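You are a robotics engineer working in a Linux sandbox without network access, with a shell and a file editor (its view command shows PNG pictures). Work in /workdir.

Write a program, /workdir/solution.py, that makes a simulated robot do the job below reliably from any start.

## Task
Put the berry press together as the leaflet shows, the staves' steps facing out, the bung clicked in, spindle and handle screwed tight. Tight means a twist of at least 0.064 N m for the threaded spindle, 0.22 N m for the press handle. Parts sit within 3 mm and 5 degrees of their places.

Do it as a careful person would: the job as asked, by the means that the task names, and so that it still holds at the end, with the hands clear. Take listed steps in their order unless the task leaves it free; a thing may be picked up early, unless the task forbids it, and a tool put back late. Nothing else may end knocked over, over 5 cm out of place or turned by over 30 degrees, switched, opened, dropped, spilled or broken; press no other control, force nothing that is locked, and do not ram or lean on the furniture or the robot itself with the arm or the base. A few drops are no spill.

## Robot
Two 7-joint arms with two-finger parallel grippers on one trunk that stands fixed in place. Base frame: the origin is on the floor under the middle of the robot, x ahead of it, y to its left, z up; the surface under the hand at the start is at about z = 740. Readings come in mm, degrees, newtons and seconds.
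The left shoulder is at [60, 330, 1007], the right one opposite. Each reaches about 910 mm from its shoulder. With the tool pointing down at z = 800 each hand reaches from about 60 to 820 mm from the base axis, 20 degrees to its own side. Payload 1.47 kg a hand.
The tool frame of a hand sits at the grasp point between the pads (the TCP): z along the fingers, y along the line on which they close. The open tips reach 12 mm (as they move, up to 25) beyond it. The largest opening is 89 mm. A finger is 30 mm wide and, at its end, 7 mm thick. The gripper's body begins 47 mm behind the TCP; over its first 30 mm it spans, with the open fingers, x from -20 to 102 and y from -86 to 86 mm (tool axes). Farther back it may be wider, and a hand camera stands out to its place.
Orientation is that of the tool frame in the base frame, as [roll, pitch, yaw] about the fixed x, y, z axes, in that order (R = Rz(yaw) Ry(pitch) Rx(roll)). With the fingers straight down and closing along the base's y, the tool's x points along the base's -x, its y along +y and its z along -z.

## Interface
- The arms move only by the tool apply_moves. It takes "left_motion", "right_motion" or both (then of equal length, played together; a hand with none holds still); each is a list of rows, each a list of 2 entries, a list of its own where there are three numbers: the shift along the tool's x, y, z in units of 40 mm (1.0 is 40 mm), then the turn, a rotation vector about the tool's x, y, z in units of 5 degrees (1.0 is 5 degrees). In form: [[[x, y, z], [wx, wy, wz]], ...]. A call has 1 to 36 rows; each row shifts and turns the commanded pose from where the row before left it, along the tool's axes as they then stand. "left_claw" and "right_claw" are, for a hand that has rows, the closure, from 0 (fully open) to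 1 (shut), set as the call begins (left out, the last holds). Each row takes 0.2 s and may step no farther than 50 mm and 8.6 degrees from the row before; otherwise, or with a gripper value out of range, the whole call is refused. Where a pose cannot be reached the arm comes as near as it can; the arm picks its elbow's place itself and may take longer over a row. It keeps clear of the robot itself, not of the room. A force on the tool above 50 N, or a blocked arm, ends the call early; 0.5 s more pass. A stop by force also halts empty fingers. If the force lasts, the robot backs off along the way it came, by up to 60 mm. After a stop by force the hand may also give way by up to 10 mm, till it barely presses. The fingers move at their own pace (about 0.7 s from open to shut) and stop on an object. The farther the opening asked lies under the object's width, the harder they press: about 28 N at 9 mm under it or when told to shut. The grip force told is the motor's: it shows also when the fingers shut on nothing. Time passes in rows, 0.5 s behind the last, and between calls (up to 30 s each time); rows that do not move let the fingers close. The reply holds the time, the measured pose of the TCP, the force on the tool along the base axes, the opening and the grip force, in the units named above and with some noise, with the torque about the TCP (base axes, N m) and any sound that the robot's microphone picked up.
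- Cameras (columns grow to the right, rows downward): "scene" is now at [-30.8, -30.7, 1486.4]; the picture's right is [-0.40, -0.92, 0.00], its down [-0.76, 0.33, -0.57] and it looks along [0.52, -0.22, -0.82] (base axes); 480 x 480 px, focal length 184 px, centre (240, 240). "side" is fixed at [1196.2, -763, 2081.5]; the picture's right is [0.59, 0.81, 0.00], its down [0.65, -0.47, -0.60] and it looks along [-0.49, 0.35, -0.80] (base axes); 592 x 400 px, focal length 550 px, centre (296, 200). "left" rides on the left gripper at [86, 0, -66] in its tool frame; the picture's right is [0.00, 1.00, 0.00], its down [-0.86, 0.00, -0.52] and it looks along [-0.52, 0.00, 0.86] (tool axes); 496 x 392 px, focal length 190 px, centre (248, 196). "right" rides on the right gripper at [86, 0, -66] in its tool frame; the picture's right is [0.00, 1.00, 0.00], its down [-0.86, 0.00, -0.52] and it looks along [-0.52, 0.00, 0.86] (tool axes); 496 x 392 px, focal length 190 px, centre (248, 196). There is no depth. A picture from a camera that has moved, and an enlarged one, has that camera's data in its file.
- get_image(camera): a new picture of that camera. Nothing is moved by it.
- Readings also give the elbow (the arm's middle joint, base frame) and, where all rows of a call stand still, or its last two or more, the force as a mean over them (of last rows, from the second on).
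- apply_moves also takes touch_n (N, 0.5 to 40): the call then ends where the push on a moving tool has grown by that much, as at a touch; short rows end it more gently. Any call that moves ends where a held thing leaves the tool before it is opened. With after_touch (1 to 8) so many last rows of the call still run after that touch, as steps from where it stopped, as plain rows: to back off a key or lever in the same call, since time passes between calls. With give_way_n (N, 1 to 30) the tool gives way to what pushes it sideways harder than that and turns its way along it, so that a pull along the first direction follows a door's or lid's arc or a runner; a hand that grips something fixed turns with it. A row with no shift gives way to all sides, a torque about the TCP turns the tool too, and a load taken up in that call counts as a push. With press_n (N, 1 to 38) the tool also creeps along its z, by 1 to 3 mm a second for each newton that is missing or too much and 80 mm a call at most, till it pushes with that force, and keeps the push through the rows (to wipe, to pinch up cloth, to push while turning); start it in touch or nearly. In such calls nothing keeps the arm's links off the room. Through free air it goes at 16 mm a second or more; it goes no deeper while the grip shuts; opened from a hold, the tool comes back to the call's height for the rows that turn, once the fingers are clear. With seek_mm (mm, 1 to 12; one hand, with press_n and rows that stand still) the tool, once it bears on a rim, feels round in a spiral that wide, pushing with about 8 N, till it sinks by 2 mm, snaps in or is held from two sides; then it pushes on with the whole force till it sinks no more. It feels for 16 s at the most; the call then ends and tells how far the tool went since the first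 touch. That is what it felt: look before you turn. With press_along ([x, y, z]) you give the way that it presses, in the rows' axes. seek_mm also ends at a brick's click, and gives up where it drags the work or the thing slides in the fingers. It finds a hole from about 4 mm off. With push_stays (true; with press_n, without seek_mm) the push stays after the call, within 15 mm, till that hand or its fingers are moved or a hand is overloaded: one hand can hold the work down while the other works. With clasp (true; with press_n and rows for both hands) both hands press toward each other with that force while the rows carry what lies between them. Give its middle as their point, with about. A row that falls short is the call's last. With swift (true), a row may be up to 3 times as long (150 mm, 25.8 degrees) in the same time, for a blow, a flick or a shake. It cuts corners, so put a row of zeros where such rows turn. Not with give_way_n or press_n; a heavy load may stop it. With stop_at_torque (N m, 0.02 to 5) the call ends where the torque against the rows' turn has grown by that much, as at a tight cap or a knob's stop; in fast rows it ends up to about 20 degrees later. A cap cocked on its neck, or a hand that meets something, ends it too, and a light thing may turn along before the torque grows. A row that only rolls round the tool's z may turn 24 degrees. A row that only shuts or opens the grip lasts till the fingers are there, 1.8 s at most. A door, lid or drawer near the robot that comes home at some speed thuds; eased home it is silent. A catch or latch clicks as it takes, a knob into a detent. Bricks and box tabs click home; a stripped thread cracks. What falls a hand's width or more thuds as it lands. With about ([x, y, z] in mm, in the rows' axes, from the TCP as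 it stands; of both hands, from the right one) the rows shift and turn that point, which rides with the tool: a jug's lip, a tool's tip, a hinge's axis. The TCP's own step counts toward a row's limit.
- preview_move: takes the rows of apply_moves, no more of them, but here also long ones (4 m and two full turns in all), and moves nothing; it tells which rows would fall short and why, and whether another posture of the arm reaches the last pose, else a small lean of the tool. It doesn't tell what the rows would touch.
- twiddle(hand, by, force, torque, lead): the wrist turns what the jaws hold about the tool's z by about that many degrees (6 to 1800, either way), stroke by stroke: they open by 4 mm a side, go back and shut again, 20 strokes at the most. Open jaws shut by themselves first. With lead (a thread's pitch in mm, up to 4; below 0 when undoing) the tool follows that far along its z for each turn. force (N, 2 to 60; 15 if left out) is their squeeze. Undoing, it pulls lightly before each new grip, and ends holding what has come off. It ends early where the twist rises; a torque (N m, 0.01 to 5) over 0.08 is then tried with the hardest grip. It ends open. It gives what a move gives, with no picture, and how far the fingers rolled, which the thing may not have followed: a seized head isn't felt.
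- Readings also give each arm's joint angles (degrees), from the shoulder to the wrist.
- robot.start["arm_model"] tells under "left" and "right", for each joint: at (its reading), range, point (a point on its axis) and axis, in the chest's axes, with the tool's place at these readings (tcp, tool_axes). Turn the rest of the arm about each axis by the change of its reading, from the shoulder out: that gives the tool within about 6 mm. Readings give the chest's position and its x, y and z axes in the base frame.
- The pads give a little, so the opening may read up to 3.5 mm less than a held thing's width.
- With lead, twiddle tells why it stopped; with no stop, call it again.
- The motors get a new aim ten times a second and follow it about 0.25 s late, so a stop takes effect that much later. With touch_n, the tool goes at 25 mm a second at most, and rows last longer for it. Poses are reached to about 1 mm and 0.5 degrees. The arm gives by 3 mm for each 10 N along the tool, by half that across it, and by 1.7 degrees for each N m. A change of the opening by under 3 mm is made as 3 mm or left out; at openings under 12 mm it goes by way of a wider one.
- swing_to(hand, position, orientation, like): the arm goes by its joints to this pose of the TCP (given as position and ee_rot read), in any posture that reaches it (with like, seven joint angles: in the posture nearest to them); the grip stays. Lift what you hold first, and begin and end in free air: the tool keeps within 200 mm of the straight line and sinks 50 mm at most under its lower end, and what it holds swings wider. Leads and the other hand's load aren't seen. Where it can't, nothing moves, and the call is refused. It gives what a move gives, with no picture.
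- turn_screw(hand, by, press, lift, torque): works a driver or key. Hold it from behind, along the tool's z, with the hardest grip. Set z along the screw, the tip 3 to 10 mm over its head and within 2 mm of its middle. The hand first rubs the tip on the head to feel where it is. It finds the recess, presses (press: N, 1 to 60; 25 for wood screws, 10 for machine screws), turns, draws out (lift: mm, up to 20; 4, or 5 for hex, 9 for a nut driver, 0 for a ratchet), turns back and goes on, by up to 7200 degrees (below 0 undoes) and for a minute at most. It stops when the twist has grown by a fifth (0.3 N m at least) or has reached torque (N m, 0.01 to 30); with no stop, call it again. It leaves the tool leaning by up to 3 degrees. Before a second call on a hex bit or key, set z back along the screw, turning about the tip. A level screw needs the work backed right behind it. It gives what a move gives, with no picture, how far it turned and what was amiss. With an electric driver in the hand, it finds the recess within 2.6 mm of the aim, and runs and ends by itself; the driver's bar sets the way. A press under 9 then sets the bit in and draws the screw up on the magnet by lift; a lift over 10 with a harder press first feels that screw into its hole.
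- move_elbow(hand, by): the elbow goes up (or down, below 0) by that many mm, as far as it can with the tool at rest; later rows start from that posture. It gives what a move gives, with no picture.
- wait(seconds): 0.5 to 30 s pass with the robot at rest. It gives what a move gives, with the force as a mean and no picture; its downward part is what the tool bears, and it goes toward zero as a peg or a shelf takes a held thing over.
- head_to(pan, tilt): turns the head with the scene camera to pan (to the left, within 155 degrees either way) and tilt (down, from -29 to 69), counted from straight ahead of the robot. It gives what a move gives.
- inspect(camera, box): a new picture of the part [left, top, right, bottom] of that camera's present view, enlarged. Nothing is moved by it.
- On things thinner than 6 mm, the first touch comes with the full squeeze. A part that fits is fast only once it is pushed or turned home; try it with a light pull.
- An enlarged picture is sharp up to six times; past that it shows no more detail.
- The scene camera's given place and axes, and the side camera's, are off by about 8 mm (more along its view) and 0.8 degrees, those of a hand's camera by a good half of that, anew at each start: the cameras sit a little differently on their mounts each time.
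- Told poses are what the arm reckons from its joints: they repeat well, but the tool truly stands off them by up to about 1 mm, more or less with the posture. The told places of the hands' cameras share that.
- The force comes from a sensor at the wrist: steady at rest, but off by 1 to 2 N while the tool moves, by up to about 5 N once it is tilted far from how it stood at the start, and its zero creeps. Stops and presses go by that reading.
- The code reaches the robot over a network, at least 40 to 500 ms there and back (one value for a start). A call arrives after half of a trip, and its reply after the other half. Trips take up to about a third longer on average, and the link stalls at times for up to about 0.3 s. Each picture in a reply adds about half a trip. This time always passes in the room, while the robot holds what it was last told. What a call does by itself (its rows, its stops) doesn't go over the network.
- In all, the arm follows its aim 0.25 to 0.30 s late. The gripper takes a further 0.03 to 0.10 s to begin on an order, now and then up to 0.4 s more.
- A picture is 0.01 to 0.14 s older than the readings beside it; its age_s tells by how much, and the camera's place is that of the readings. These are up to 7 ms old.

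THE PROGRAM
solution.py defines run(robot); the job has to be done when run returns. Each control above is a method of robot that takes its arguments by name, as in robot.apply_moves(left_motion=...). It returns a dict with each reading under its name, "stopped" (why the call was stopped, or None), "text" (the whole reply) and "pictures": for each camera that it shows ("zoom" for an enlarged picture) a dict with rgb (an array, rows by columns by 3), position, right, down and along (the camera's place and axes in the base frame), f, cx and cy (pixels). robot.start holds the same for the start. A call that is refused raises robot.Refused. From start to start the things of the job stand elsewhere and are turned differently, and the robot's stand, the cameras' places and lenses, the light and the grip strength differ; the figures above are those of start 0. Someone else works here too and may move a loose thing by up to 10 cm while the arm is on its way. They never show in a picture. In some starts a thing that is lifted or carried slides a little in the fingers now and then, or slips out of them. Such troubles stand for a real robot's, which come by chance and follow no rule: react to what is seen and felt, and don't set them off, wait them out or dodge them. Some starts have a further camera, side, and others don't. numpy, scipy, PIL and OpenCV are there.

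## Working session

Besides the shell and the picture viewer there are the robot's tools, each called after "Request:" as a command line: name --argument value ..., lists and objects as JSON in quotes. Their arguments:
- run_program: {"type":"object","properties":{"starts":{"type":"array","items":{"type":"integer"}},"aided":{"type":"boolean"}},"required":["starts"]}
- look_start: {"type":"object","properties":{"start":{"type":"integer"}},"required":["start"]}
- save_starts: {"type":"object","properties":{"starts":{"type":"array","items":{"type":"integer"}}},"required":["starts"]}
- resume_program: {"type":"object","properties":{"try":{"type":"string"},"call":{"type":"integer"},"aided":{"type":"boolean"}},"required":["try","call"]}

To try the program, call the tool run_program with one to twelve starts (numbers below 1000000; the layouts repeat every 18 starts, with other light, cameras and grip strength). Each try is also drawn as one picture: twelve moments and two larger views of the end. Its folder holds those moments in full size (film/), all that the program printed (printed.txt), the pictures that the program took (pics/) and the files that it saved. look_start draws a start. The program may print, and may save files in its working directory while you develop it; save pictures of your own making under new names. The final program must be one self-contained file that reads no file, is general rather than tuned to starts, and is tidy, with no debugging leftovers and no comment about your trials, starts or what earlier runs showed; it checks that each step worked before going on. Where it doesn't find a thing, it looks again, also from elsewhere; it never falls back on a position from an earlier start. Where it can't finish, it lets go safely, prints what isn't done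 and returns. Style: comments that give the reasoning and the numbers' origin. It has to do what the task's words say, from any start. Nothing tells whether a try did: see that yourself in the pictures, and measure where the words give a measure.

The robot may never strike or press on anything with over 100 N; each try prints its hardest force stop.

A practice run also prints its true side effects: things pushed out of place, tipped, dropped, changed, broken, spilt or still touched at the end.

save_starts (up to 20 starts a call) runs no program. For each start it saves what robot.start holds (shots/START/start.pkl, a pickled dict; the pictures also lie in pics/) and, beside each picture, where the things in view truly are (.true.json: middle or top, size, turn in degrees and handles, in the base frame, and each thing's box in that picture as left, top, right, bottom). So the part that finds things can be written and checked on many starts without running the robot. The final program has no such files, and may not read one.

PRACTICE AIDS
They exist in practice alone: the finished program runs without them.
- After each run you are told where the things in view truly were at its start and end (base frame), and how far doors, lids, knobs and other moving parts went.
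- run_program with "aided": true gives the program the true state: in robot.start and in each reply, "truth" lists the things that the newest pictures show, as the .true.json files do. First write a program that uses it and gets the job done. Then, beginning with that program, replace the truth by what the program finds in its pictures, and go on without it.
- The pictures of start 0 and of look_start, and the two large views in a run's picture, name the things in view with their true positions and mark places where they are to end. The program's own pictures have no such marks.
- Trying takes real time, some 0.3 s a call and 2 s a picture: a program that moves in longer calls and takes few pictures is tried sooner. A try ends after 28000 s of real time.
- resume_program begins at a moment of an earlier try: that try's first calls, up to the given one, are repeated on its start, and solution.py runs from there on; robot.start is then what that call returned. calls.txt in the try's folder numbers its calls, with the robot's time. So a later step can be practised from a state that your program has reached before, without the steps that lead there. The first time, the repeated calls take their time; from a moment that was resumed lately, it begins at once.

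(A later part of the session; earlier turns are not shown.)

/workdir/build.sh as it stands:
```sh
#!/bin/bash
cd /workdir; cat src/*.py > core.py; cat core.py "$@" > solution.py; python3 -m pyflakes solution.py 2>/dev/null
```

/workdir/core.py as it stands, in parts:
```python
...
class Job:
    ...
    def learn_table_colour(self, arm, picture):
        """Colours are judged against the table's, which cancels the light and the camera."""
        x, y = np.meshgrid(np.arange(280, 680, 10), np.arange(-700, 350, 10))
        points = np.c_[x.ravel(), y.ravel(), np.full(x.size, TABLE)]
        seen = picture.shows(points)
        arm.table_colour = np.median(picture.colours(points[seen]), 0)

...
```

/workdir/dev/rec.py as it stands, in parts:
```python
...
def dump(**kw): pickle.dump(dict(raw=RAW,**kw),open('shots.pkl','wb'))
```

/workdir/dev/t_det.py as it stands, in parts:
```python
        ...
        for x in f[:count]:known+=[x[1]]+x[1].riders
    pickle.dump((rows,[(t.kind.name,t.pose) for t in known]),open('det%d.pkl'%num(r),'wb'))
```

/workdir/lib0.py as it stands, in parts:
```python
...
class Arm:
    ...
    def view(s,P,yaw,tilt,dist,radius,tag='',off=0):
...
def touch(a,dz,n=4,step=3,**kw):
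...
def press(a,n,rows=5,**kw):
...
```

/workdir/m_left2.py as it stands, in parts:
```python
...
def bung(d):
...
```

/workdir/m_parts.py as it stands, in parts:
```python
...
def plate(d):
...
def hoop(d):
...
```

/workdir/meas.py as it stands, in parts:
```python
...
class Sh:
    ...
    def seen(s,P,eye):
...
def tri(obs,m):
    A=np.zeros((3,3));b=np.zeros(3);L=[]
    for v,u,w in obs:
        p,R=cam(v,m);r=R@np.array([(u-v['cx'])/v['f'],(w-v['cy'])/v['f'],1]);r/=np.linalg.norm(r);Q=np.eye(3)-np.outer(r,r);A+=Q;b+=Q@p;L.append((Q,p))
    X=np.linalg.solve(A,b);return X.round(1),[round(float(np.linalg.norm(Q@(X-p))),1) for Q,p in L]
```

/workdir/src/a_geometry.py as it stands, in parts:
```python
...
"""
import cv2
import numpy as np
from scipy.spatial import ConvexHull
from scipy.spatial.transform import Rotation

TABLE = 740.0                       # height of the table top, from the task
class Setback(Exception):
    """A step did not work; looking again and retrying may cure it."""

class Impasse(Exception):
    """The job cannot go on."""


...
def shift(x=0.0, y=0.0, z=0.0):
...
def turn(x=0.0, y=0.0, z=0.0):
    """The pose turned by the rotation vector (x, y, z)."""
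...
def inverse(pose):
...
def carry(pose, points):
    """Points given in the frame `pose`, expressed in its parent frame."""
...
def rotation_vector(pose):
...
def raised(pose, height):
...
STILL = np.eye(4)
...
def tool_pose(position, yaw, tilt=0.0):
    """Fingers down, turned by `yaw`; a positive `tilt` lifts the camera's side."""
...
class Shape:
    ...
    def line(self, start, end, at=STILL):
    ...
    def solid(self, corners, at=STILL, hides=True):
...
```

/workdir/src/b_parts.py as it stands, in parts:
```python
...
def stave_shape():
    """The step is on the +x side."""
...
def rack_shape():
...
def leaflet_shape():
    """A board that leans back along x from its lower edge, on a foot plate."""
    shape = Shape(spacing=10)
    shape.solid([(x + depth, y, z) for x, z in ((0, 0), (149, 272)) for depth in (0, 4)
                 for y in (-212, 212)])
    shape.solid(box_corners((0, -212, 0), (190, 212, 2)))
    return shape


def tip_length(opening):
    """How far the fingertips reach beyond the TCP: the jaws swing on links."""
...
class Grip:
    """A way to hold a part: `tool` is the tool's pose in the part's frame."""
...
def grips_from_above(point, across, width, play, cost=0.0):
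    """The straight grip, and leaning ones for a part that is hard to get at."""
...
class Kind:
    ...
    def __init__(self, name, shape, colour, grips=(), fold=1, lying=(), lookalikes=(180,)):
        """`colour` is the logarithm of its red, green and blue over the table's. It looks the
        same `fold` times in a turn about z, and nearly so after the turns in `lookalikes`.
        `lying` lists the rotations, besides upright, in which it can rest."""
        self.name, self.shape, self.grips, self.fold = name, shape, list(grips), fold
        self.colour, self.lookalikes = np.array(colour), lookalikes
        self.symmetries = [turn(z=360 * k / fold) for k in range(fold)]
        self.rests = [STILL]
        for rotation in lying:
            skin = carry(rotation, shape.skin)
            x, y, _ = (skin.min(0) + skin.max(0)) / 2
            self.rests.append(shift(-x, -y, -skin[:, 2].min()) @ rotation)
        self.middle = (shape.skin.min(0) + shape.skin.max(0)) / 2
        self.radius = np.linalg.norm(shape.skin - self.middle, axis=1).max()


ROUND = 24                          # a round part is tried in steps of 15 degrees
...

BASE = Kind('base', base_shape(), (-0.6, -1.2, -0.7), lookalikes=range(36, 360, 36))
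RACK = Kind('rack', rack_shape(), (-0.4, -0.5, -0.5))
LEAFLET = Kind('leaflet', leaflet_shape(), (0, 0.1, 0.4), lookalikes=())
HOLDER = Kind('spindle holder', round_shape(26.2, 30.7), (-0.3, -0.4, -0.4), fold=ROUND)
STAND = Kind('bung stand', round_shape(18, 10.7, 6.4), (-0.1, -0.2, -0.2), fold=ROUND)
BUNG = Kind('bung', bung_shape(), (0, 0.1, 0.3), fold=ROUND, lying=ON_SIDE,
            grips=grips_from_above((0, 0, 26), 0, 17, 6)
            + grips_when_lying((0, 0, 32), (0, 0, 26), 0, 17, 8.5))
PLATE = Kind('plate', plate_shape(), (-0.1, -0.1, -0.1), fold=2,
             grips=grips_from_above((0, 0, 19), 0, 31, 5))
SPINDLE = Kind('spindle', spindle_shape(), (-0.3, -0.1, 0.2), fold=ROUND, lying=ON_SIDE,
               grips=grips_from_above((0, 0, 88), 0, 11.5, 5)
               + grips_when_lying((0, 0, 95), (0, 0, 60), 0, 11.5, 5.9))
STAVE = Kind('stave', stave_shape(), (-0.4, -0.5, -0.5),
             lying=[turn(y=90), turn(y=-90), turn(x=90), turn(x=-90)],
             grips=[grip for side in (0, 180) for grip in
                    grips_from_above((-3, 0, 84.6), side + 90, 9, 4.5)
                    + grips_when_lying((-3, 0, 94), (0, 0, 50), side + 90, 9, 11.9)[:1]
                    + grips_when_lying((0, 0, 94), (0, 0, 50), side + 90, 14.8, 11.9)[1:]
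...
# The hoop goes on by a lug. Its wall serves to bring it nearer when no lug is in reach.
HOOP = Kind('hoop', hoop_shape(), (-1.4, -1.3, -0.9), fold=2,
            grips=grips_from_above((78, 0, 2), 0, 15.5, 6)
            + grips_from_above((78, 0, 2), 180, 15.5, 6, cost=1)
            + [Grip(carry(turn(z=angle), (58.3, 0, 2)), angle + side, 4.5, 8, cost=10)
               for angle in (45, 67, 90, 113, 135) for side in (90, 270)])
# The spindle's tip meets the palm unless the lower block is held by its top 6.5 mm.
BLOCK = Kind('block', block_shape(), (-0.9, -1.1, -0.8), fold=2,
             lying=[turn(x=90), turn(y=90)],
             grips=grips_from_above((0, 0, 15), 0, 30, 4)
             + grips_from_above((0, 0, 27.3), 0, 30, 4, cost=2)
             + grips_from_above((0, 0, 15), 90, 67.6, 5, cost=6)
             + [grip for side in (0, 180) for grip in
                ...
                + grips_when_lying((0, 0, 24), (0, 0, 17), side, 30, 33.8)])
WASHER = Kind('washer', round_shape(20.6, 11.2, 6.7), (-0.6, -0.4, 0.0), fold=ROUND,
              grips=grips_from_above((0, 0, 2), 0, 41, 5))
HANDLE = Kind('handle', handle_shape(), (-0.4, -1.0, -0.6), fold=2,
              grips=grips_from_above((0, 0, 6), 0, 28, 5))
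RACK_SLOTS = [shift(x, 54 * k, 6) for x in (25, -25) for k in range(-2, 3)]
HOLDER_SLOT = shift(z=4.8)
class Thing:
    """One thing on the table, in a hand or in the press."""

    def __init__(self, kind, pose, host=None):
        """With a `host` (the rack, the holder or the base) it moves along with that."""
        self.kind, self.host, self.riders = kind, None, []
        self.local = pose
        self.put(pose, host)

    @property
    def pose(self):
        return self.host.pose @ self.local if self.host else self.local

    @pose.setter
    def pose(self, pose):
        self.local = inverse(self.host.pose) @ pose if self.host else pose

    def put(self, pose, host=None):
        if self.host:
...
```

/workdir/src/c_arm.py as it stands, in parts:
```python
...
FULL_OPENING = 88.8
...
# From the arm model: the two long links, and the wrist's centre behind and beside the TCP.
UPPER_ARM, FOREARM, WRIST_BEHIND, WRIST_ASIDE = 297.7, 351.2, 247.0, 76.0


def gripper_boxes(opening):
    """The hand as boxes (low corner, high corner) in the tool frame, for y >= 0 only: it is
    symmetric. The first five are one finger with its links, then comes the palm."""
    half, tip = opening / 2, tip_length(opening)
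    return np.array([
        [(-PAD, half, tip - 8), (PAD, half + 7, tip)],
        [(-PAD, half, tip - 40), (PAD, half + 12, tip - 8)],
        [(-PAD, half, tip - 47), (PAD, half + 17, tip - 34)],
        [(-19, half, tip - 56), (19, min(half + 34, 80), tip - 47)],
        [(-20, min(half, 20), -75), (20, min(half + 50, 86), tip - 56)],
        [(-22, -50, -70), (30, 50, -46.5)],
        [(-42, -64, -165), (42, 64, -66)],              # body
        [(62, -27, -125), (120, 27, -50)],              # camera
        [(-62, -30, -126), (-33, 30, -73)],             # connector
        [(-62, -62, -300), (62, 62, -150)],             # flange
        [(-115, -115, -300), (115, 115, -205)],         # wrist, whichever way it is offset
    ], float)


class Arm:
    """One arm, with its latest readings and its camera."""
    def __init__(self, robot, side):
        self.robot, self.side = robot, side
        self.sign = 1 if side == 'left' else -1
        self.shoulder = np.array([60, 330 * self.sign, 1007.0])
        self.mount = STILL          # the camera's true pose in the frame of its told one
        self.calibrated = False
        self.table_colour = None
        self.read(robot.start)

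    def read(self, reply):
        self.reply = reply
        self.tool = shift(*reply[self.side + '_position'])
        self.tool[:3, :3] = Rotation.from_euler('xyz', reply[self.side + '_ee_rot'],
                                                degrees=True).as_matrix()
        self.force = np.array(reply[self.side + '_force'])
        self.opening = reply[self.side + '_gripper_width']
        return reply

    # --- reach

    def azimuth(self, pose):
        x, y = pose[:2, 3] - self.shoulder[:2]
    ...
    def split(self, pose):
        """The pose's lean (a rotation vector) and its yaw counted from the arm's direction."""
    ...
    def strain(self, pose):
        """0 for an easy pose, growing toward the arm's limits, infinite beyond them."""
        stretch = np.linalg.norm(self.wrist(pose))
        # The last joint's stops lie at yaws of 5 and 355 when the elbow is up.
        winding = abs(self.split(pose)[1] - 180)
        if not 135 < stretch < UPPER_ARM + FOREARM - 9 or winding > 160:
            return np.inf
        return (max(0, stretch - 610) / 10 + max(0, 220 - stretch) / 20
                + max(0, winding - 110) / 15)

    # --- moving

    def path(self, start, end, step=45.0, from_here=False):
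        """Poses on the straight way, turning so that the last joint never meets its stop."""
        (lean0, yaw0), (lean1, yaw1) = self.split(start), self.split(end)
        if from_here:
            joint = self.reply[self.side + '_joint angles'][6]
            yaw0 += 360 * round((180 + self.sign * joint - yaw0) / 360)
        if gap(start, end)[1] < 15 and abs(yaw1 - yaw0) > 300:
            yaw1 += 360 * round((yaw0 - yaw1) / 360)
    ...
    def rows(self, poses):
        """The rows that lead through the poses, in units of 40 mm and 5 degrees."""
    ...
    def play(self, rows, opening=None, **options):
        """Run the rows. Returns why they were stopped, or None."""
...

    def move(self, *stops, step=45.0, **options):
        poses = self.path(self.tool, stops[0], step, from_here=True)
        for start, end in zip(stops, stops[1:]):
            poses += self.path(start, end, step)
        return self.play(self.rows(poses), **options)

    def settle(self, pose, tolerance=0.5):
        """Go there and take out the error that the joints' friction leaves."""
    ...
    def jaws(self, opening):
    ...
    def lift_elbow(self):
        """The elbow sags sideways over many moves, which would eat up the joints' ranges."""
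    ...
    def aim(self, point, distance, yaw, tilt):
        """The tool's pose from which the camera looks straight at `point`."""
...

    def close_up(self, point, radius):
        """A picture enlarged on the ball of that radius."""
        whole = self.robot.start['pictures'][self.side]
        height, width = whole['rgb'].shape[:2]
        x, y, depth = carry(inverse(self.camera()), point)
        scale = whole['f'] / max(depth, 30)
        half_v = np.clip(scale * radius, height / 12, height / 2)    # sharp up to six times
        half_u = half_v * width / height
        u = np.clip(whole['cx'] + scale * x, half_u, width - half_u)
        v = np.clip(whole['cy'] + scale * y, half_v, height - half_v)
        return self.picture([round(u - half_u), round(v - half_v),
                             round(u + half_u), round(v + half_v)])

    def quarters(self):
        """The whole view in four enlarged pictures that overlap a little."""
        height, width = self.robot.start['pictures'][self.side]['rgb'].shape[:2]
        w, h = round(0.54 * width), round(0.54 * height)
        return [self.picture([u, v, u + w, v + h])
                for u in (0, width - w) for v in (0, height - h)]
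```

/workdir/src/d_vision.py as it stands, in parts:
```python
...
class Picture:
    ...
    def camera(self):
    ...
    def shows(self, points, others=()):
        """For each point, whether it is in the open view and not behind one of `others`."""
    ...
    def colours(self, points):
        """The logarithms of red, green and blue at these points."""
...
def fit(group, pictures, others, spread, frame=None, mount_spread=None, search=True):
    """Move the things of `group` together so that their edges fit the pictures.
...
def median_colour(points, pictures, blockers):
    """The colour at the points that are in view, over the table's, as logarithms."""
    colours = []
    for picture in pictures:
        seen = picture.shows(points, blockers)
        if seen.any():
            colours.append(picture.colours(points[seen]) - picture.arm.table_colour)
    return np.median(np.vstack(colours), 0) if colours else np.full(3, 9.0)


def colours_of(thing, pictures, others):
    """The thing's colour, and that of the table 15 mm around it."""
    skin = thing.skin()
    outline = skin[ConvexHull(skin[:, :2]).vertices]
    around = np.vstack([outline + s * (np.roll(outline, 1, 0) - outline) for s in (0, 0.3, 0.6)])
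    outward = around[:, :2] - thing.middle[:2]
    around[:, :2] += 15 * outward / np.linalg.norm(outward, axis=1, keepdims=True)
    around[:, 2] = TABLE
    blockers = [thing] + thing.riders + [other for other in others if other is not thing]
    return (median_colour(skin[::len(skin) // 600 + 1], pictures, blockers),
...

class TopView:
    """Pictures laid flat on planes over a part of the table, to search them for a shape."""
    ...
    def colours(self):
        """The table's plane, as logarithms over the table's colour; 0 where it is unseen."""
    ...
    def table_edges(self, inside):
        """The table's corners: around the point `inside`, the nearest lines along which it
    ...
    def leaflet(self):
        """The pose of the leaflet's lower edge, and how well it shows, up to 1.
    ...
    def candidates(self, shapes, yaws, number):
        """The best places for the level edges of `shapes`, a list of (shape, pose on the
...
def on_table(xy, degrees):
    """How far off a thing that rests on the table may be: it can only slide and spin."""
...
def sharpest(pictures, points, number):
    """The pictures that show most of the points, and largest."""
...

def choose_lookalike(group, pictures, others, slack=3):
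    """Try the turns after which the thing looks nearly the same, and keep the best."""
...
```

```bash
cd /workdir && cat runs/019_start0/printed.txt | cut -c1-330 | head -24; echo; cat runs/016_start0/printed.txt | cut -c1-200 | grep -v truth | head -20; echo; cat runs/009_start0/printed.txt | cut -c1-420 | head -14; sed -n 1,60p runs/010_start0/printed.txt | cut -c1-170 | head -24
```

```text
[ 372.8 -250.1  815.9]
    [ 373.3 -250.1  813.9] f [-0.1 -0.5  2.2] t [0.01, 0.0, 0.01] w 16.4 28.0 
peg end 22.299999999999955
    [ 373.  -250.3  812.5] f [-0.1 -0.2  0. ] t [0.04, -0.01, 0.02] w 29.6 0.0 
r [ 372.8 -266.   851.9] 90 -10 err [-0.3  0.   0. ] [-0.  -0.3 -0.3] f [ 0.3 -0.1  0.2] w 29.6 None [8, -19, -1, 158, 15, 41, 86]
r [ 372.8 -234.5  851.9] 270 -10 err [0.7 0.1 0. ] [-0.3  0.4  0.5] f [0. 0. 0.] w 29.6 None [26, -14, -4, 151, -14, 47, -58]
    [ 372.1 -250.6  844.1] f [ 0.  -0.1  0.4] t [0.0, -0.01, 0.01] w 0.0 22.3 
   exact err [0.2 0.2 0.3]
    [ 373.4 -250.   822.8] f [ 0.1 -0.1  0.5] t [0.0, 0.0, 0.01] w 0.0 23.1 stopped in row 6 (right hand): the force on the tool changed by as much as was asked; the commanded pose now lies on the row's line, as far along as the tool got
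head top 58.09999999999991
    [ 374.9 -249.7  822.6] f [0.1 0.  7.1] t [0.0, 0.04, 0.01] w 0.0 22.3 
6 head top 57.89999999999998
    [ 375.2 -249.1  822.7] f [-0.4 -0.5 10.8] t [-0.04, 0.08, 0.01] w 0.0 22.0 
10 head top 58.0
    [ 375.3 -249.4  822.7] f [-1.   0.  12.6] t [0.0, 0.12, 0.02] w 0.0 22.0 
14 head top 58.0
    [ 375.6 -248.9  822.6] f [-2.8 -1.2 17.7] t [-0.08, 0.21, 0.02] w 0.0 22.0 
18 head top 57.89999999999998
    [ 376.1 -249.1  822.3] f [-3.8 -1.3 21.9] t [-0.07, 0.28, 0.01] w 0.0 21.8 
22 head top 57.59999999999991
    [ 374.9 -249.3  821.3] f [-7.7 -2.2 25.6] t [-0.06, 0.28, 0.02] w 0.0 22.0 heard: snap
26 head top 56.59999999999991
    [ 375.3 -249.2  821.2] f [-8.3 -3.7 29.8] t [-0.08, 0.3, 0.0] w 0.0 22.5 
30 head top 56.5

[ 455.1 -171.9  899. ] 89.9
   exact err [-0.3  0.   0.4]
    [ 454.8 -170.5  881.6] f [-2.5 -0.1  3.9] t [-0.42, 0.06, -0.18] w 15.9 27.7 
    [ 455.3 -170.1  871.6] f [-0.8  1.1  3. ] t [-0.32, 0.0, -0.07] w 15.9 27.6 
    [ 454.6 -170.8  866.5] f [-0.8  0.6  2.8] t [-0.35, -0.02, -0.1] w 15.9 27.8 
    [ 454.4 -171.   866.8] f [ 0.4  0.3 -0.1] t [-0.05, 0.05, 0.01] w 27.6 0.1 
   exact err [-0.1 -0.1  0.4]
    [ 454.5 -328.2  872.2] f [-0.3  0.1  0.1] t [-0.08, 0.0, 0.02] w 15.9 27.9 
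    [ 455.5 -328.3  871.1] f [0.4 0.5 1.5] t [-0.13, -0.05, -0.01] w 15.9 27.4 
    [ 454.4 -328.3  870.1] f [0.2 0.6 4. ] t [0.19, 0.02, 0.0] w 15.9 28.2 
    [ 455.2 -327.4  868.8] f [0.2 0.2 4.9] t [0.3, 0.03, -0.03] w 15.9 28.0 
    [ 454.6 -328.   868.2] f [0.6 1.6 6.3] t [0.33, 0.09, -0.02] w 15.9 27.3 
    [ 454.7 -327.9  868.1] f [-1.7  0.7 10.4] t [0.2, 0.12, 0.14] w 15.9 28.4 
    [ 454.8 -328.2  868. ] f [-1.8  0.2 12.8] t [0.12, 0.12, 0.08] w 15.9 27.7 
    [ 454.7 -328.2  868. ] f [ 0.2  0.3 -0.1] t [-0.06, 0.02, 0.01] w 27.6 0.2 

right hand would fall short: row 2, 3 (row 2: the arm would meet the robot's body; short by 165.0 mm and 0.0 degrees; another posture of the arm reaches the last pose)
    [ 454.4 -249.5  901.9] f [-1.9 -1.2  4.5] t [0.05, 0.1, 0.02] w 11.2 27.6 right joints allow a turn about the tool's z of: [150.0, -240.0]
    [ 454.3 -249.8  900.8] f [0.3 0.2 0.1] t [-0.03, 0.05, 0.01] w 18.4 0.1 fingers rolled: 360.0 | strokes: 4
   truth [([455.0, -250.0, 844.0], 14.0, 0)]
    [ 455.  -249.5  899.5] f [0.2 0.1 0. ] t [-0.02, 0.03, 0.01] w 18.4 0.1 fingers rolled: 360.0 | strokes: 4
   truth [([455.0, -250.0, 843.0], 14.0, 0)]
    [ 455.1 -249.6  898.5] f [ 0.2  0.4 -0.1] t [-0.07, 0.02, 0.02] w 18.4 0.0 fingers rolled: 360.0 | strokes: 4
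   truth [([455.0, -250.0, 841.0], 15.0, 0)]
    [ 454.7 -249.5  897.1] f [ 0.1  0.3 -0.2] t [-0.05, 0.01, 0.01] w 18.4 0.1 fingers rolled: 360.0 | strokes: 4
   truth [([455.0, -250.0, 840.0], 14.0, 0)]
    [ 454.3 -249.7  896. ] f [0.1 0.3 0. ] t [-0.06, 0.01, 0.02] w 18.4 0.0 fingers rolled: 360.0 | strokes: 4
   truth [([455.0, -250.0, 839.0], 14.0, 0)]
    [ 454.3 -250.   894.7] f [0.4 0.2 0. ] t [-0.03, 0.07, 0.02] w 18.4 0.2 fingers rolled: 323.0 | strokes: 5 | stopped: the twist at the wrist rose to the torque asked for
   truth [([455.0, -250.0, 838.0], 22.0, 0)]
    [497.  -78.2 855.8] f [0.4 0.3 0.1] t [-0.06, 0.05, 0.02] w 9.2 28.1 right joints allow a turn about the tool's z of: [240.0, -120.0]
    [ 380.4 -120.3  849.9] f [0.2 0.4 0.4] t [-0.06, 0.03, 0.01] w 8.8 27.5 right joints allow a turn about the tool's z of: [280.0, -120.0] | stopped in row 9 (right han
    [ 380.5 -120.2  849.9] f [-0.1  0.4  0.1] t [-0.08, -0.02, 0.02] w 24.8 0.1 right joints allow a turn about the tool's z of: [280.0, -120.0]
    [ 380. -120.  850.] f [ 0.   0.3 -0.1] t [-0.06, 0.0, 0.01] w 9.2 28.2 right joints allow a turn about the tool's z of: [280.0, -110.0]
   exact err [-0.3  0.1 -0.4]
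    [ 405.8 -265.8  870.1] f [ 1.5  0.8 -0.1] t [0.0, -0.13, 0.0] w 8.8 28.1 right joints allow a turn about the tool's z of: [320.0, -80.0] | stopped in row 16 (right ha
0 depth err [0.7 0.4 0.3] [14.0, -14.6, -3.5, 149.5, -1.2, 44.7, -96.7]
    [ 405.2 -265.9  869.5] f [0.  0.3 0. ] t [-0.04, 0.0, 0.02] w 18.0 0.0 right joints allow a turn about the tool's z of: [320.0, -80.0]
    [548.3 -77.2 855.8] f [0.1 0.4 0. ] t [-0.07, -0.01, 0.02] w 9.2 27.8 right joints allow a turn about the tool's z of: [60.0, -330.0]
   exact err [-0.5  0.6  0.3]
    [ 424.1 -290.8  869.7] f [1.2 0.7 0. ] t [0.01, -0.09, 0.03] w 8.8 27.5 right joints allow a turn about the tool's z of: [130.0, -260.0] | stopped in row 17 (right ha
1 depth err [ 0.9  0.8 -0.1] [16.1, -11.5, -9.9, 146.5, -3.0, 45.0, 44.6]
    [ 423.6 -291.6  869.7] f [0.  0.3 0.1] t [-0.05, 0.0, 0.02] w 18.0 0.1 right joints allow a turn about the tool's z of: [130.0, -260.0]
    [497.2 -24.3 856.2] f [ 0.1  0.3 -0.2] t [-0.04, 0.02, 0.01] w 9.2 27.9 right joints allow a turn about the tool's z of: [50.0, -340.0]
   exact err [ 0.   0.6 -0.2]
    [ 454.7 -301.3  870. ] f [0.1 0.7 0.3] t [-0.04, 0.04, 0.01] w 8.8 27.3 right joints allow a turn about the tool's z of: [170.0, -180.0] | stopped in row 17 (right ha
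2 depth err [ 0.2  0.8 -0.2] [23.8, -6.2, -19.6, 140.8, -2.8, 45.0, 6.3]
    [ 454.4 -302.2  870.1] f [ 0.3  0.5 -0.1] t [-0.09, 0.05, 0.02] w 18.0 0.0 right joints allow a turn about the tool's z of: [170.0, -180.0]
    [547.2 -24.1 856. ] f [ 0.2  0.4 -0.1] t [-0.07, 0.05, 0.01] w 9.2 28.0 right joints allow a turn about the tool's z of: [60.0, -330.0]
   exact err [ 0.6 -0.6 -0.4]
    [ 485.1 -292.3  889.5] f [ 0.1  0.4 -0.1] t [-0.07, 0.04, 0.01] w 8.8 27.8 right joints allow a turn about the tool's z of: [200.0, -140.0] | stopped in row 7 (right 
3 depth err [ 0.3  0.1 19.5] [37.7, -2.8, -32.6, 133.2, -1.3, 49.0, -30.6]
    [ 484.9 -292.8  889.7] f [ 0.4  0.4 -0.1] t [-0.07, 0.05, 0.01] w 18.0 0.1 right joints allow a turn about the tool's z of: [200.0, -140.0]
    [497.3  29.3 855.8] f [0.6 0.  0.7] t [0.03, 0.02, 0.01] w 8.8 27.7 right joints allow a turn about the tool's z of: [260.0, -130.0]
```

```bash
cd /workdir && cat > src/e_plan.py <<'EOF'

# ------------------------------------------------------------------------------ planning

# Hands and loads travel this far over the table: above the spindle in its holder (118 mm),
# the tallest loose thing, wherever someone may have put it.
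CRUISE = 135.0
# Room kept around each of gripper_boxes. The fingers get little because there is little:
# a pad passes the neighbouring staves by 1.8 mm.
MARGINS = np.array([0.5, 0.5, 1, 2, 2, 1, 8, 8, 8, 12])
WRIST_RADIUS = 85.0


class Seat:
    """A part's place in the press."""

    def __init__(self, name, kind, pose, entry, push=6.0, lean=8.0, threaded=False):
        """`pose` is in the base's frame. `entry` is how far above it the part meets the rim
        that guides it, `push` the force to get it down from there, and `lean` how far the
        hand may lean."""
        self.name, self.kind, self.pose = name, kind, pose
        self.entry, self.push, self.lean, self.threaded = entry, push, lean, threaded


class Stance:
    """Where a hand is when it holds a part in one place, and how hard that is."""

    def __init__(self, arm, grip, tool, rise, cost, seat=None):
        self.arm, self.grip, self.tool, self.cost, self.seat = arm, grip, tool, cost, seat
        self.hover = raised(tool, rise)
        self.part_pose = tool @ inverse(grip.tool)


class Planner:
    """Finds grips, places and ways for one part among the other things."""

    def __init__(self, things, area, part=None):
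        self.part, self.area = part, area
        others = [thing for thing in things if thing is not part]
        nothing = [np.zeros((0, 3))]
        self.points = np.vstack(nothing + [thing.skin() for thing in others])
        self.underfoot = np.vstack(nothing + [thing.skin() for thing in others
                                              if thing.kind is not LEAFLET])

    def spare(self, arm, tool, opening, load=None):
        """The room that the hand has beyond its margins; below 0 it would touch something.
        `load` holds the points of what it carries, in the tool frame."""
        boxes = gripper_boxes(opening)
        points = carry(inverse(tool), self.points)
        points = points[(points ** 2).sum(1) < 420 ** 2]
        wrist = carry(inverse(tool), arm.wrist(tool) + arm.shoulder)
        room = np.linalg.norm(points - wrist, axis=1).min(initial=500) - WRIST_RADIUS
        if load is not None:
            outside = np.maximum(load.min(0) - points, points - load.max(0)).clip(0)
            room = min(room, np.linalg.norm(outside, axis=1).min(initial=500),
                       carry(tool, load)[:, 2].min() - TABLE)
        points[:, 1] = abs(points[:, 1])
        points = points[(abs(points[:, 0] - 30) < 120) & (points[:, 1] < 115), None]
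        outside = np.maximum(boxes[:, 0] - points, points - boxes[:, 1]).clip(0)
        distances = np.linalg.norm(outside, axis=2).min(0, initial=500)
        up = tool[2, :3] * (1, -np.sign(tool[2, 1]), 1)
        heights = tool[2, 3] + (boxes * up).min(1).sum(1) - TABLE
        # The table's height is known well, so coming near it is no cause for worry.
        heights = np.where(heights < MARGINS, heights, heights + 20)
        return min(room, (np.minimum(distances, heights) - MARGINS).min())

    def rise(self, pose):
        """How far the part has to be lifted from there to travel freely."""
        skin = carry(pose, self.part.kind.shape.skin)
        near = np.linalg.norm(self.underfoot[:, :2] - skin.mean(0)[:2], axis=1)
        top = self.underfoot[near < self.part.kind.radius + 50, 2].max(initial=0)
        return max(max(top + 20, TABLE + CRUISE) - skin[:, 2].min(), 30)

    def stance(self, arm, grip, pose, rise, seat=None):
        """The best stance with that grip on the part at `pose`, or None."""
        threaded = seat and seat.threaded
        options = []
        for symmetry in WASHER.symmetries if threaded else self.part.kind.symmetries:
            tool = pose @ symmetry @ grip.tool
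            if -tool[2, 2] < np.cos(np.radians(seat.lean if seat else 62)):
                continue
            if abs(tool[2, 1]) > 0.4 or arm.failed_at(tool):
                continue
            # Starting a thread takes more than half a turn of the wrist in one go.
            yaw = arm.split(tool)[1]
            if threaded and yaw < 240:
                continue
            cost = arm.strain(tool) + arm.strain(raised(tool, rise)) + abs(yaw - 180) / 200
            if cost < np.inf:
                options.append((cost + grip.cost, tool))
        best = None
        for cost, tool in sorted(options, key=lambda option: option[0]):
            if best and cost >= best.cost:
                break
            spare = min(self.spare(arm, raised(tool, up), grip.loose) for up in (0, 30))
            cost += 12 / (2 + np.clip(spare, 0, 10)) - 1
            if spare > 0 and (not best or cost < best.cost):
                best = Stance(arm, grip, tool, rise, cost, seat)
        return best

    def stances(self, holds, pose, seat=None):
        """For each (arm, grip) that can hold the part at `pose`, its best stance."""
        rise = self.rise(pose)
        found = {hold: self.stance(*hold, pose, rise, seat) for hold in holds}
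        return {hold: stance for hold, stance in found.items() if stance}

    def free_spots(self, goal):
        """Bare places on the table, the roomiest and nearest to the way to `goal` first."""
        (x0, y0), (x1, y1) = self.area
        border = max(self.part.kind.radius, 50)
        spots = np.mgrid[x0 + border:x1 - border:20, y0 + border:y1 - border:20].reshape(2, -1).T
        room = cKDTree(self.points[:, :2]).query(spots)[0] - self.part.kind.radius
        detour = sum(np.linalg.norm(spots - end[:2, 3], axis=1) for end in (self.part.pose, goal))
        chosen = []
        for k in np.argsort(detour - 6 * room.clip(max=70)):
            if room[k] > 0 and all(np.linalg.norm(spots[k] - spot) > 55 for spot in chosen):
                chosen.append(spots[k])
        return chosen[:30]

    def relays(self, holds, onward, goal, rests, enough):
        """For each of `holds`, the best stance in which to set the part down so that one of
        the holds in `onward` can take it on. Both map holds to what they cost besides."""
        best, count = {}, 0
        takers = sorted(onward, key=onward.get)
        for rank, spot in enumerate(self.free_spots(goal)):
            for rest in rests:
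                span = 360 / self.part.kind.fold if rest is STILL else 360
                for yaw in np.arange(0, span, 30):
                    pose = shift(*spot, TABLE) @ turn(z=yaw) @ rest
                    rise = self.rise(pose)
                    taker = next(filter(None, (self.stance(*hold, pose, rise)
                                               for hold in takers)), None)
                    if not taker:
                        continue
                    extra = taker.cost + onward[taker.arm, taker.grip] + rank / 4
                    found = self.stances(holds, pose)
                    count += bool(found)
                    for hold, stance in found.items():
                        stance.cost += extra
                        if hold not in best or stance.cost < best[hold].cost:
                            best[hold] = stance
            if count >= enough:
                break
        return best

    def route(self, holds, all_holds, seat, goal):
        """The best first leg toward the seat, whose pose is `goal`: one of `holds` (mapped to
        their costs), in the stance where it lets go. Up to two stops on the table are tried.
        Only the right hand works at the press."""
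        def cheapest(stances):
            return min(stances.values(), default=None,
                       key=lambda stance: stance.cost + holds[stance.arm, stance.grip])

        def costs(stances):
            return {hold: stance.cost for hold, stance in stances.items()}

        def at_seat(some):
            return self.stances([hold for hold in some if hold[0].side == 'right'], goal, seat)

        rests = self.part.kind.rests
        last = costs(at_seat(all_holds))
        return (cheapest(at_seat(holds))
                or cheapest(self.relays(holds, last, goal, rests[:1], 12))
                or cheapest(self.relays(holds, costs(self.relays(all_holds, last, goal,
                                                                 rests[:1], 24)),
                                        goal, rests, 12)))

    def way(self, arm, goal):
        """The stops of a trip to `goal`: up, across and down, as low as is safe."""
        load = carry(arm.riders[0].local, arm.riders[0].kind.shape.skin) if arm.riders else None

        def within_reach(pose):
            inward = shift(*-15 * turn(z=arm.azimuth(pose))[:3, 0])
            for _ in range(15):
                if np.linalg.norm(arm.wrist(pose)) > LONGEST_STRETCH:
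                    pose = inward @ pose
            return pose

        ends = arm.tool, goal
        wanted = min(15, *(self.spare(arm, end, arm.opening, load) - 1 for end in ends))
        ways = []
        for extra in (0, 30, 60, 100, 150, 200):
            top = max(end[2, 3] for end in ends) + extra
            stops = [within_reach(raised(end, top - end[2, 3])) for end in ends] + [goal]
            spare = min(self.spare(arm, pose, arm.opening, load) for pose in arm.track(stops, 25))
            if spare >= wanted:
                return stops
            ways.append((spare, stops))
        return max(ways, key=lambda way: way[0])[1]
EOF
python3 - <<'EOF'
import re
def sub(f,a,b,n=1):
    s=open(f).read(); assert a in s,(f,a); open(f,'w').write(s.replace(a,b) if n==0 else s.replace(a,b,n))
A='src/a_geometry.py';B='src/b_parts.py';C='src/c_arm.py';D='src/d_vision.py'
sub(A,'from scipy.spatial import ConvexHull\n','from scipy.spatial import ConvexHull, cKDTree\n')
sub(A,'import cv2\n','import copy\n\nimport cv2\n')
sub(A,'''class Impasse(Exception):''','''class Awkward(Setback):
    """The hand cannot do it from this stance; it takes a new plan, but no new look."""


class Impasse(Exception):''')
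# arm
sub(C,'''        [(-115, -115, -300), (115, 115, -205)],         # wrist, whichever way it is offset
''','')
sub(C,'''WRIST_ASIDE = 297.7, 351.2, 247.0, 76.0
''','''WRIST_ASIDE = 297.7, 351.2, 247.0, 76.0
LONGEST_STRETCH = UPPER_ARM + FOREARM - 9       # the elbow is kept a little bent
''')
sub(C,'''        self.table_colour = None
        self.read(robot.start)

    def read(self, reply):
        self.reply = reply
''','''        self.table_colour = None
        self.riders, self.grip = [], None       # the part that it holds, and how
        self.failures = []          # poses that it turned out not to reach
        self.heard = ''
        self.read(robot.start)

    @property
    def pose(self):
        return self.tool

    def read(self, reply):
        self.reply = reply
        self.heard += ''.join(line for line in reply.get('text', '').splitlines()
                              if line.startswith('heard'))
''')
sub(C,"if not 135 < stretch < UPPER_ARM + FOREARM - 9 or winding > 160:","if not 135 < stretch < LONGEST_STRETCH or winding > 160:")
sub(C,'''    # --- moving
''','''    def failed_at(self, pose):
        return any(distance < 30 and angle < 20
                   for distance, angle in (gap(pose, failure) for failure in self.failures))

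    # --- moving
''')
sub(C,'''    def move(self, *stops, step=45.0, **options):
        poses = self.path(self.tool, stops[0], step, from_here=True)
        for start, end in zip(stops, stops[1:]):
            poses += self.path(start, end, step)
        return self.play(self.rows(poses), **options)
''','''    def track(self, stops, step):
        poses = self.path(self.tool, stops[0], step, from_here=True)
        for start, end in zip(stops, stops[1:]):
            poses += self.path(start, end, step)
        return poses

    def move(self, *stops, step=45.0, **options):
        return self.play(self.rows(self.track(stops, step)), **options)

    def feel(self, pose, force, step=2.0):
        """Go toward `pose` until the push has grown by `force`. Rows of 2 mm make 10 mm/s,
        at which the late stop adds little. Returns how far above `pose` the tool ends."""
        self.move(pose, step=step, touch_n=force)
        return self.tool[2, 3] - pose[2, 3]
''')
s=open(C).read()
old=s[s.index('    def close_up('):s.index('    def quarters(')]
sub(C,old,'''    def close_up(self, things, border=15.0):
        """A picture enlarged on the things, with a border of so many mm."""
        whole = self.robot.start['pictures'][self.side]
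        size = np.array(whole['rgb'].shape[1::-1])
        points = carry(inverse(self.camera()), np.vstack([thing.skin() for thing in things]))
        scale = whole['f'] / points[:, 2:].clip(30)
        low = ((points[:, :2] - border) * scale).min(0) + (whole['cx'], whole['cy'])
        high = ((points[:, :2] + border) * scale).max(0) + (whole['cx'], whole['cy'])
        low, high = low.clip(0, size), high.clip(0, size)
        half = size / 2 * np.clip(((high - low) / size).max(), 1 / 6, 1)   # sharp up to six times
        middle = np.clip((low + high) / 2, half, size - half)
        return self.picture([round(value) for value in (*middle - half, *middle + half)])

''')
# parts
sub(B,'''    shape.solid([(x + depth, y, z) for x, z in ((0, 0), (149, 272)) for depth in (0, 4)
                 for y in (-212, 212)])''','''    shape.solid([(x + depth, y, z) for x, z in ((0, 0), (149, 272)) for depth in (-4, 4)
                 for y in (-220, 220)])''')
sub(B,'''    """A board that leans back along x from its lower edge, on a foot plate."""''','''    """A board that leans back along x from its lower edge, on a foot plate. It is taken a
    little larger than it is (424 mm wide), since it is located less well than the parts."""''')
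sub(B,'''        """`colour` is the logarithm of its red, green and blue over the table's. It looks the
        same `fold` times in a turn about z, and nearly so after the turns in `lookalikes`.
        `lying` lists the rotations, besides upright, in which it can rest."""''','''        """`colour` is its brightness and its blue over red, as logarithms against the table
        around it. It looks the same `fold` times in a turn about z, and nearly so after the
        turns in `lookalikes`. `lying` lists the rotations, besides upright, in which it can
        rest."""''')
for a,b in [("(-0.6, -1.2, -0.7)","(-0.65, -0.1)"),("rack_shape(), (-0.4, -0.5, -0.5)","rack_shape(), (-0.45, -0.17)"),("(0, 0.1, 0.4), lookalikes=()","(0, 0.35)"),("(-0.3, -0.4, -0.4)","(-0.33, -0.16)"),("(-0.1, -0.2, -0.2)","(-0.4, -0.17)"),("(0, 0.1, 0.3)","(0, 0.12)"),("(-0.1, -0.1, -0.1)","(-0.1, -0.02)"),("(-0.3, -0.1, 0.2)","(-0.4, 0.3)"),("stave_shape(), (-0.4, -0.5, -0.5)","stave_shape(), (-0.35, -0.17)"),("(-1.4, -1.3, -0.9)","(-1.15, 0.07)"),("(-0.9, -1.1, -0.8)","(-0.7, -0.19)"),("(-0.6, -0.4, 0.0)","(-0.27, 0.23)"),("(-0.4, -1.0, -0.6)","(-0.66, -0.38)")]: sub(B,a,b)
sub(B,'''                    grips_from_above((-3, 0, 84.6), side + 90, 9, 4.5)
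''','''                    grips_from_above((-3, 0, 88), side + 90, 9, 4.5)
                    + [Grip((-3, y, 88), side + 90, 9, 4.5, cost=0.5) for y in (-3, 3)]
''')
s=open(B).read()
sub(B,s[s.index("    def __init__(self, kind, pose, host=None):"):s.index("    @property\n    def pose")],'''    def __init__(self, kind, pose=STILL, host=None):
        """With a `host` (the rack, the holder, a hand or the base) it moves along with that."""
        self.kind, self.host, self.riders = kind, None, []
        self.local = pose
        self.put(pose, host)
        self.haunts = []            # (host, pose in it): where to look first if it goes missing

''')
# vision
s=open(D).read()
sub(D,s[s.index("def colours_of("):s.index("class TopView")],'''def colour_doubt(thing, pictures, others):
    """What to take off the support if the thing's colour, against that of the table 15 mm
    around it, is not its kind's. Glare changes colours a lot, so the bounds are wide."""
    skin = thing.skin()
    outline = skin[ConvexHull(skin[:, :2]).vertices]
    around = np.vstack([outline + s * (np.roll(outline, 1, 0) - outline) for s in (0, 0.3, 0.6)])
    outward = around[:, :2] - thing.middle[:2]
    around[:, :2] += 15 * outward / np.linalg.norm(outward, axis=1, keepdims=True)
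    around[:, 2] = TABLE
    blockers = [thing] + thing.riders + list(others)
    colour = (median_colour(skin[::len(skin) // 600 + 1], pictures, blockers)
              - median_colour(around, pictures, blockers))
    expected = thing.kind.colour
    misfit = ((colour.mean(), colour[2] - colour[0]) - expected) / (0.1 + 0.35 * abs(expected))
    return min(0.04 * misfit @ misfit, 0.3)


''')
sub(D,"np.full(3, 9.0)","np.zeros(3)")
s=open(D).read()
sub(D,s[s.index("def choose_lookalike("):],'''def choose_lookalike(thing, pictures, others, slack=3):
    """Try the turns after which the thing looks nearly the same, and keep the best."""
    start, results = thing.pose, []
    # The base turns about its axis: the spout puts its middle off that.
    pivot = start if thing.kind is BASE else shift(*thing.middle)
    for angle in (0, *thing.kind.lookalikes):
        thing.pose = pivot @ turn(z=angle) @ inverse(pivot) @ start
        score = fit([thing] + thing.riders, pictures, others, on_table(slack, 3), search=slack > 1)
        results.append((score, thing.pose))
    score, thing.pose = max(results, key=lambda result: result[0])
    return score


def search(thing, view, known, height_slack=0):
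    """Move the thing, with what stands in it, to its likeliest place on the table in a
    TopView. Returns how well the pictures bear that out."""
    kind, group, results = thing.kind, [thing] + thing.riders, []
    large = kind.radius > 100
    step = int(np.clip(200 / kind.radius, 2, 12))           # 3.5 mm at its far end
    for rest in kind.rests:
        span = 36 if kind is BASE else 360 // kind.fold if rest is STILL else 360
        yaws = [0] if kind.fold == ROUND and rest is STILL else np.arange(0, span, step)
        shapes = [(kind.shape, rest)] + [(rider.kind.shape, rider.local) for rider in thing.riders]
        for pose in view.candidates(shapes, yaws, 3 if large else 5):
            thing.pose = pose @ rest
            pictures = sharpest(view.pictures, thing.skin(), 6 if large else 4)
            score = fit(group, pictures, known, (4, 4, height_slack, 0, 0, step))
            results.append((score - colour_doubt(thing, pictures, known), thing.pose))
    score, thing.pose = max(results, key=lambda result: result[0])
    if thing.kind.fold == 1 or thing.pose[2, 2] < 0.5:
        choose_lookalike(thing, sharpest(view.pictures, thing.skin(), 4), known)
    return score


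def refit(group, pictures, others, near, far, frame=None):
    """Fit within the spread `near`. If that is not convincing search within `far`, and take
    the result only if it is clearly better, as a wide search can lock on to the background."""
    score = fit(group, pictures, others, near, frame)
    if score < 0.7:
        first = [thing.pose for thing in group]
        wide = fit(group, pictures, others, far, frame)
        if wide > score + 0.08:
            return wide
        for thing, pose in zip(group, first):
            thing.pose = pose
    return score
''')
EOF
cat > src/f_job.py <<'EOF'

# ----------------------------------------------------------------------------------- job

HIGH = TABLE + 345                  # the hands clear the leaflet, the tallest thing, by 50 mm
AREA = (200, -900), (920, 480)      # where on the table the arms could reach anything
SEEN = 0.42                         # true fits get a support of 0.5 to 0.9, chance ones 0.3

# The leaflet's steps, in its order. The spout points along the base's x.
SEATS = [
    Seat('the bung', BUNG, shift(83, 0, 22.3), entry=2),
    Seat('the plate', PLATE, shift(z=20) @ turn(z=90), entry=30),
    Seat('the spindle', SPINDLE, shift(z=48.5), entry=1.5, threaded=True),
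    *(Seat(f'stave {k + 1}', STAVE, turn(z=18 + 36 * k) @ shift(54, 0, 20), entry=20, lean=35)
      for k in range(10)),
    Seat('the hoop', HOOP, shift(z=99.5) @ turn(z=90), entry=25, push=14),
    # It is let go 3.5 mm over the plate, where the palm is about to meet the spindle.
    Seat('the lower block', BLOCK, shift(z=57.5), entry=97),
    Seat('the upper block', BLOCK, shift(z=88) @ turn(z=90), entry=66.5),
    Seat('the washer', WASHER, shift(z=122), entry=32.5),
    Seat('the handle', HANDLE, shift(z=152.8), entry=1.7, threaded=True),
]
# Where to try next when a part stands on the rim of its seat: rings a little closer together
# than the chamfers are wide.
PECKS = [radius * turn(z=angle)[:2, 0] for radius, count in ((1, 6), (2, 8), (3, 12))
         for angle in np.arange(count) * 360 / count]


def trace(*a): print('   ', *[np.round(x, 2) if isinstance(x, (float, np.ndarray)) else x for x in a])  # DEV


class Job:
    def __init__(self, robot):
        self.robot = robot
        self.right, self.left = Arm(robot, 'right'), Arm(robot, 'left')
        self.base, self.leaflet = Thing(BASE), Thing(LEAFLET)
        rack, holder = Thing(RACK), Thing(HOLDER)
        # Large and plain things come first: once found they are masked out for the rest.
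        self.inventory = [rack, holder] + [Thing(kind) for kind in (
            HOOP, HANDLE, BLOCK, BLOCK, PLATE, WASHER, STAND, BUNG)]
        self.inventory += [Thing(SPINDLE, HOLDER_SLOT, holder)]
        self.inventory += [Thing(STAVE, slot, rack) for slot in RACK_SLOTS]
        self.things = []            # those whose places are known
        self.area = AREA
        self.surveys = 0

    # --- getting about

    def planner(self, part=None):
        return Planner(self.things, self.area, part)

    def travel(self, arm, goal):
        """Go to `goal` through free air, with the other arm out of the way."""
        other = self.left if arm is self.right else self.right
        if gap(other.tool, self.parking(other))[0] > 60:
            self.fly(other, self.parking(other))
        arm.lift_elbow()
        self.fly(arm, goal)

    def fly(self, arm, goal):
        held = arm.riders[0] if arm.riders else None
        stopped = arm.move(*self.planner(held).way(arm, goal))
        self.check_hold(arm)
        if stopped:
            raise Setback(f'the {arm.side} hand was stopped on its way')
        if gap(arm.tool, goal)[0] > 4 or gap(arm.tool, goal)[1] > 3:
            trace('short', gap(arm.tool, goal), arm.reply['text'][-300:])  # DEV
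            arm.lift_elbow()
            arm.move(goal)

    @staticmethod
    def parking(arm):
        return tool_pose((310, 520 * arm.sign, HIGH), 180 - 50 * arm.sign)

    def approach(self, stance):
        arm = stance.arm
        self.travel(arm, stance.hover)
        self.check_arrival(arm, stance.hover, stance)

    @staticmethod
    def check_arrival(arm, pose, stance):
        distance, angle = gap(arm.tool, pose)
        if distance > 4 or angle > 3:
            arm.failures.append(stance.tool)
            raise Awkward(f'the {arm.side} arm fell short of its aim')

    def withdraw(self, arm):
        """Straight up, until the hand and its load are clear of the press."""
        lowest = min([arm.tool[2, 3] - 25] + [part.skin()[:, 2].min() for part in arm.riders])
        if lowest < TABLE + 170:
            arm.move(raised(arm.tool, min(30, TABLE + 170 - lowest)), step=8)
            arm.move(raised(arm.tool, max(TABLE + 140 - lowest, 0)))

    # --- finding things

    def learn_table_colour(self, arm, picture):
        """Colours are judged against the table's, which cancels the light and the camera."""
        x, y = np.mgrid[350:680:10, -700:350:10].reshape(2, -1)
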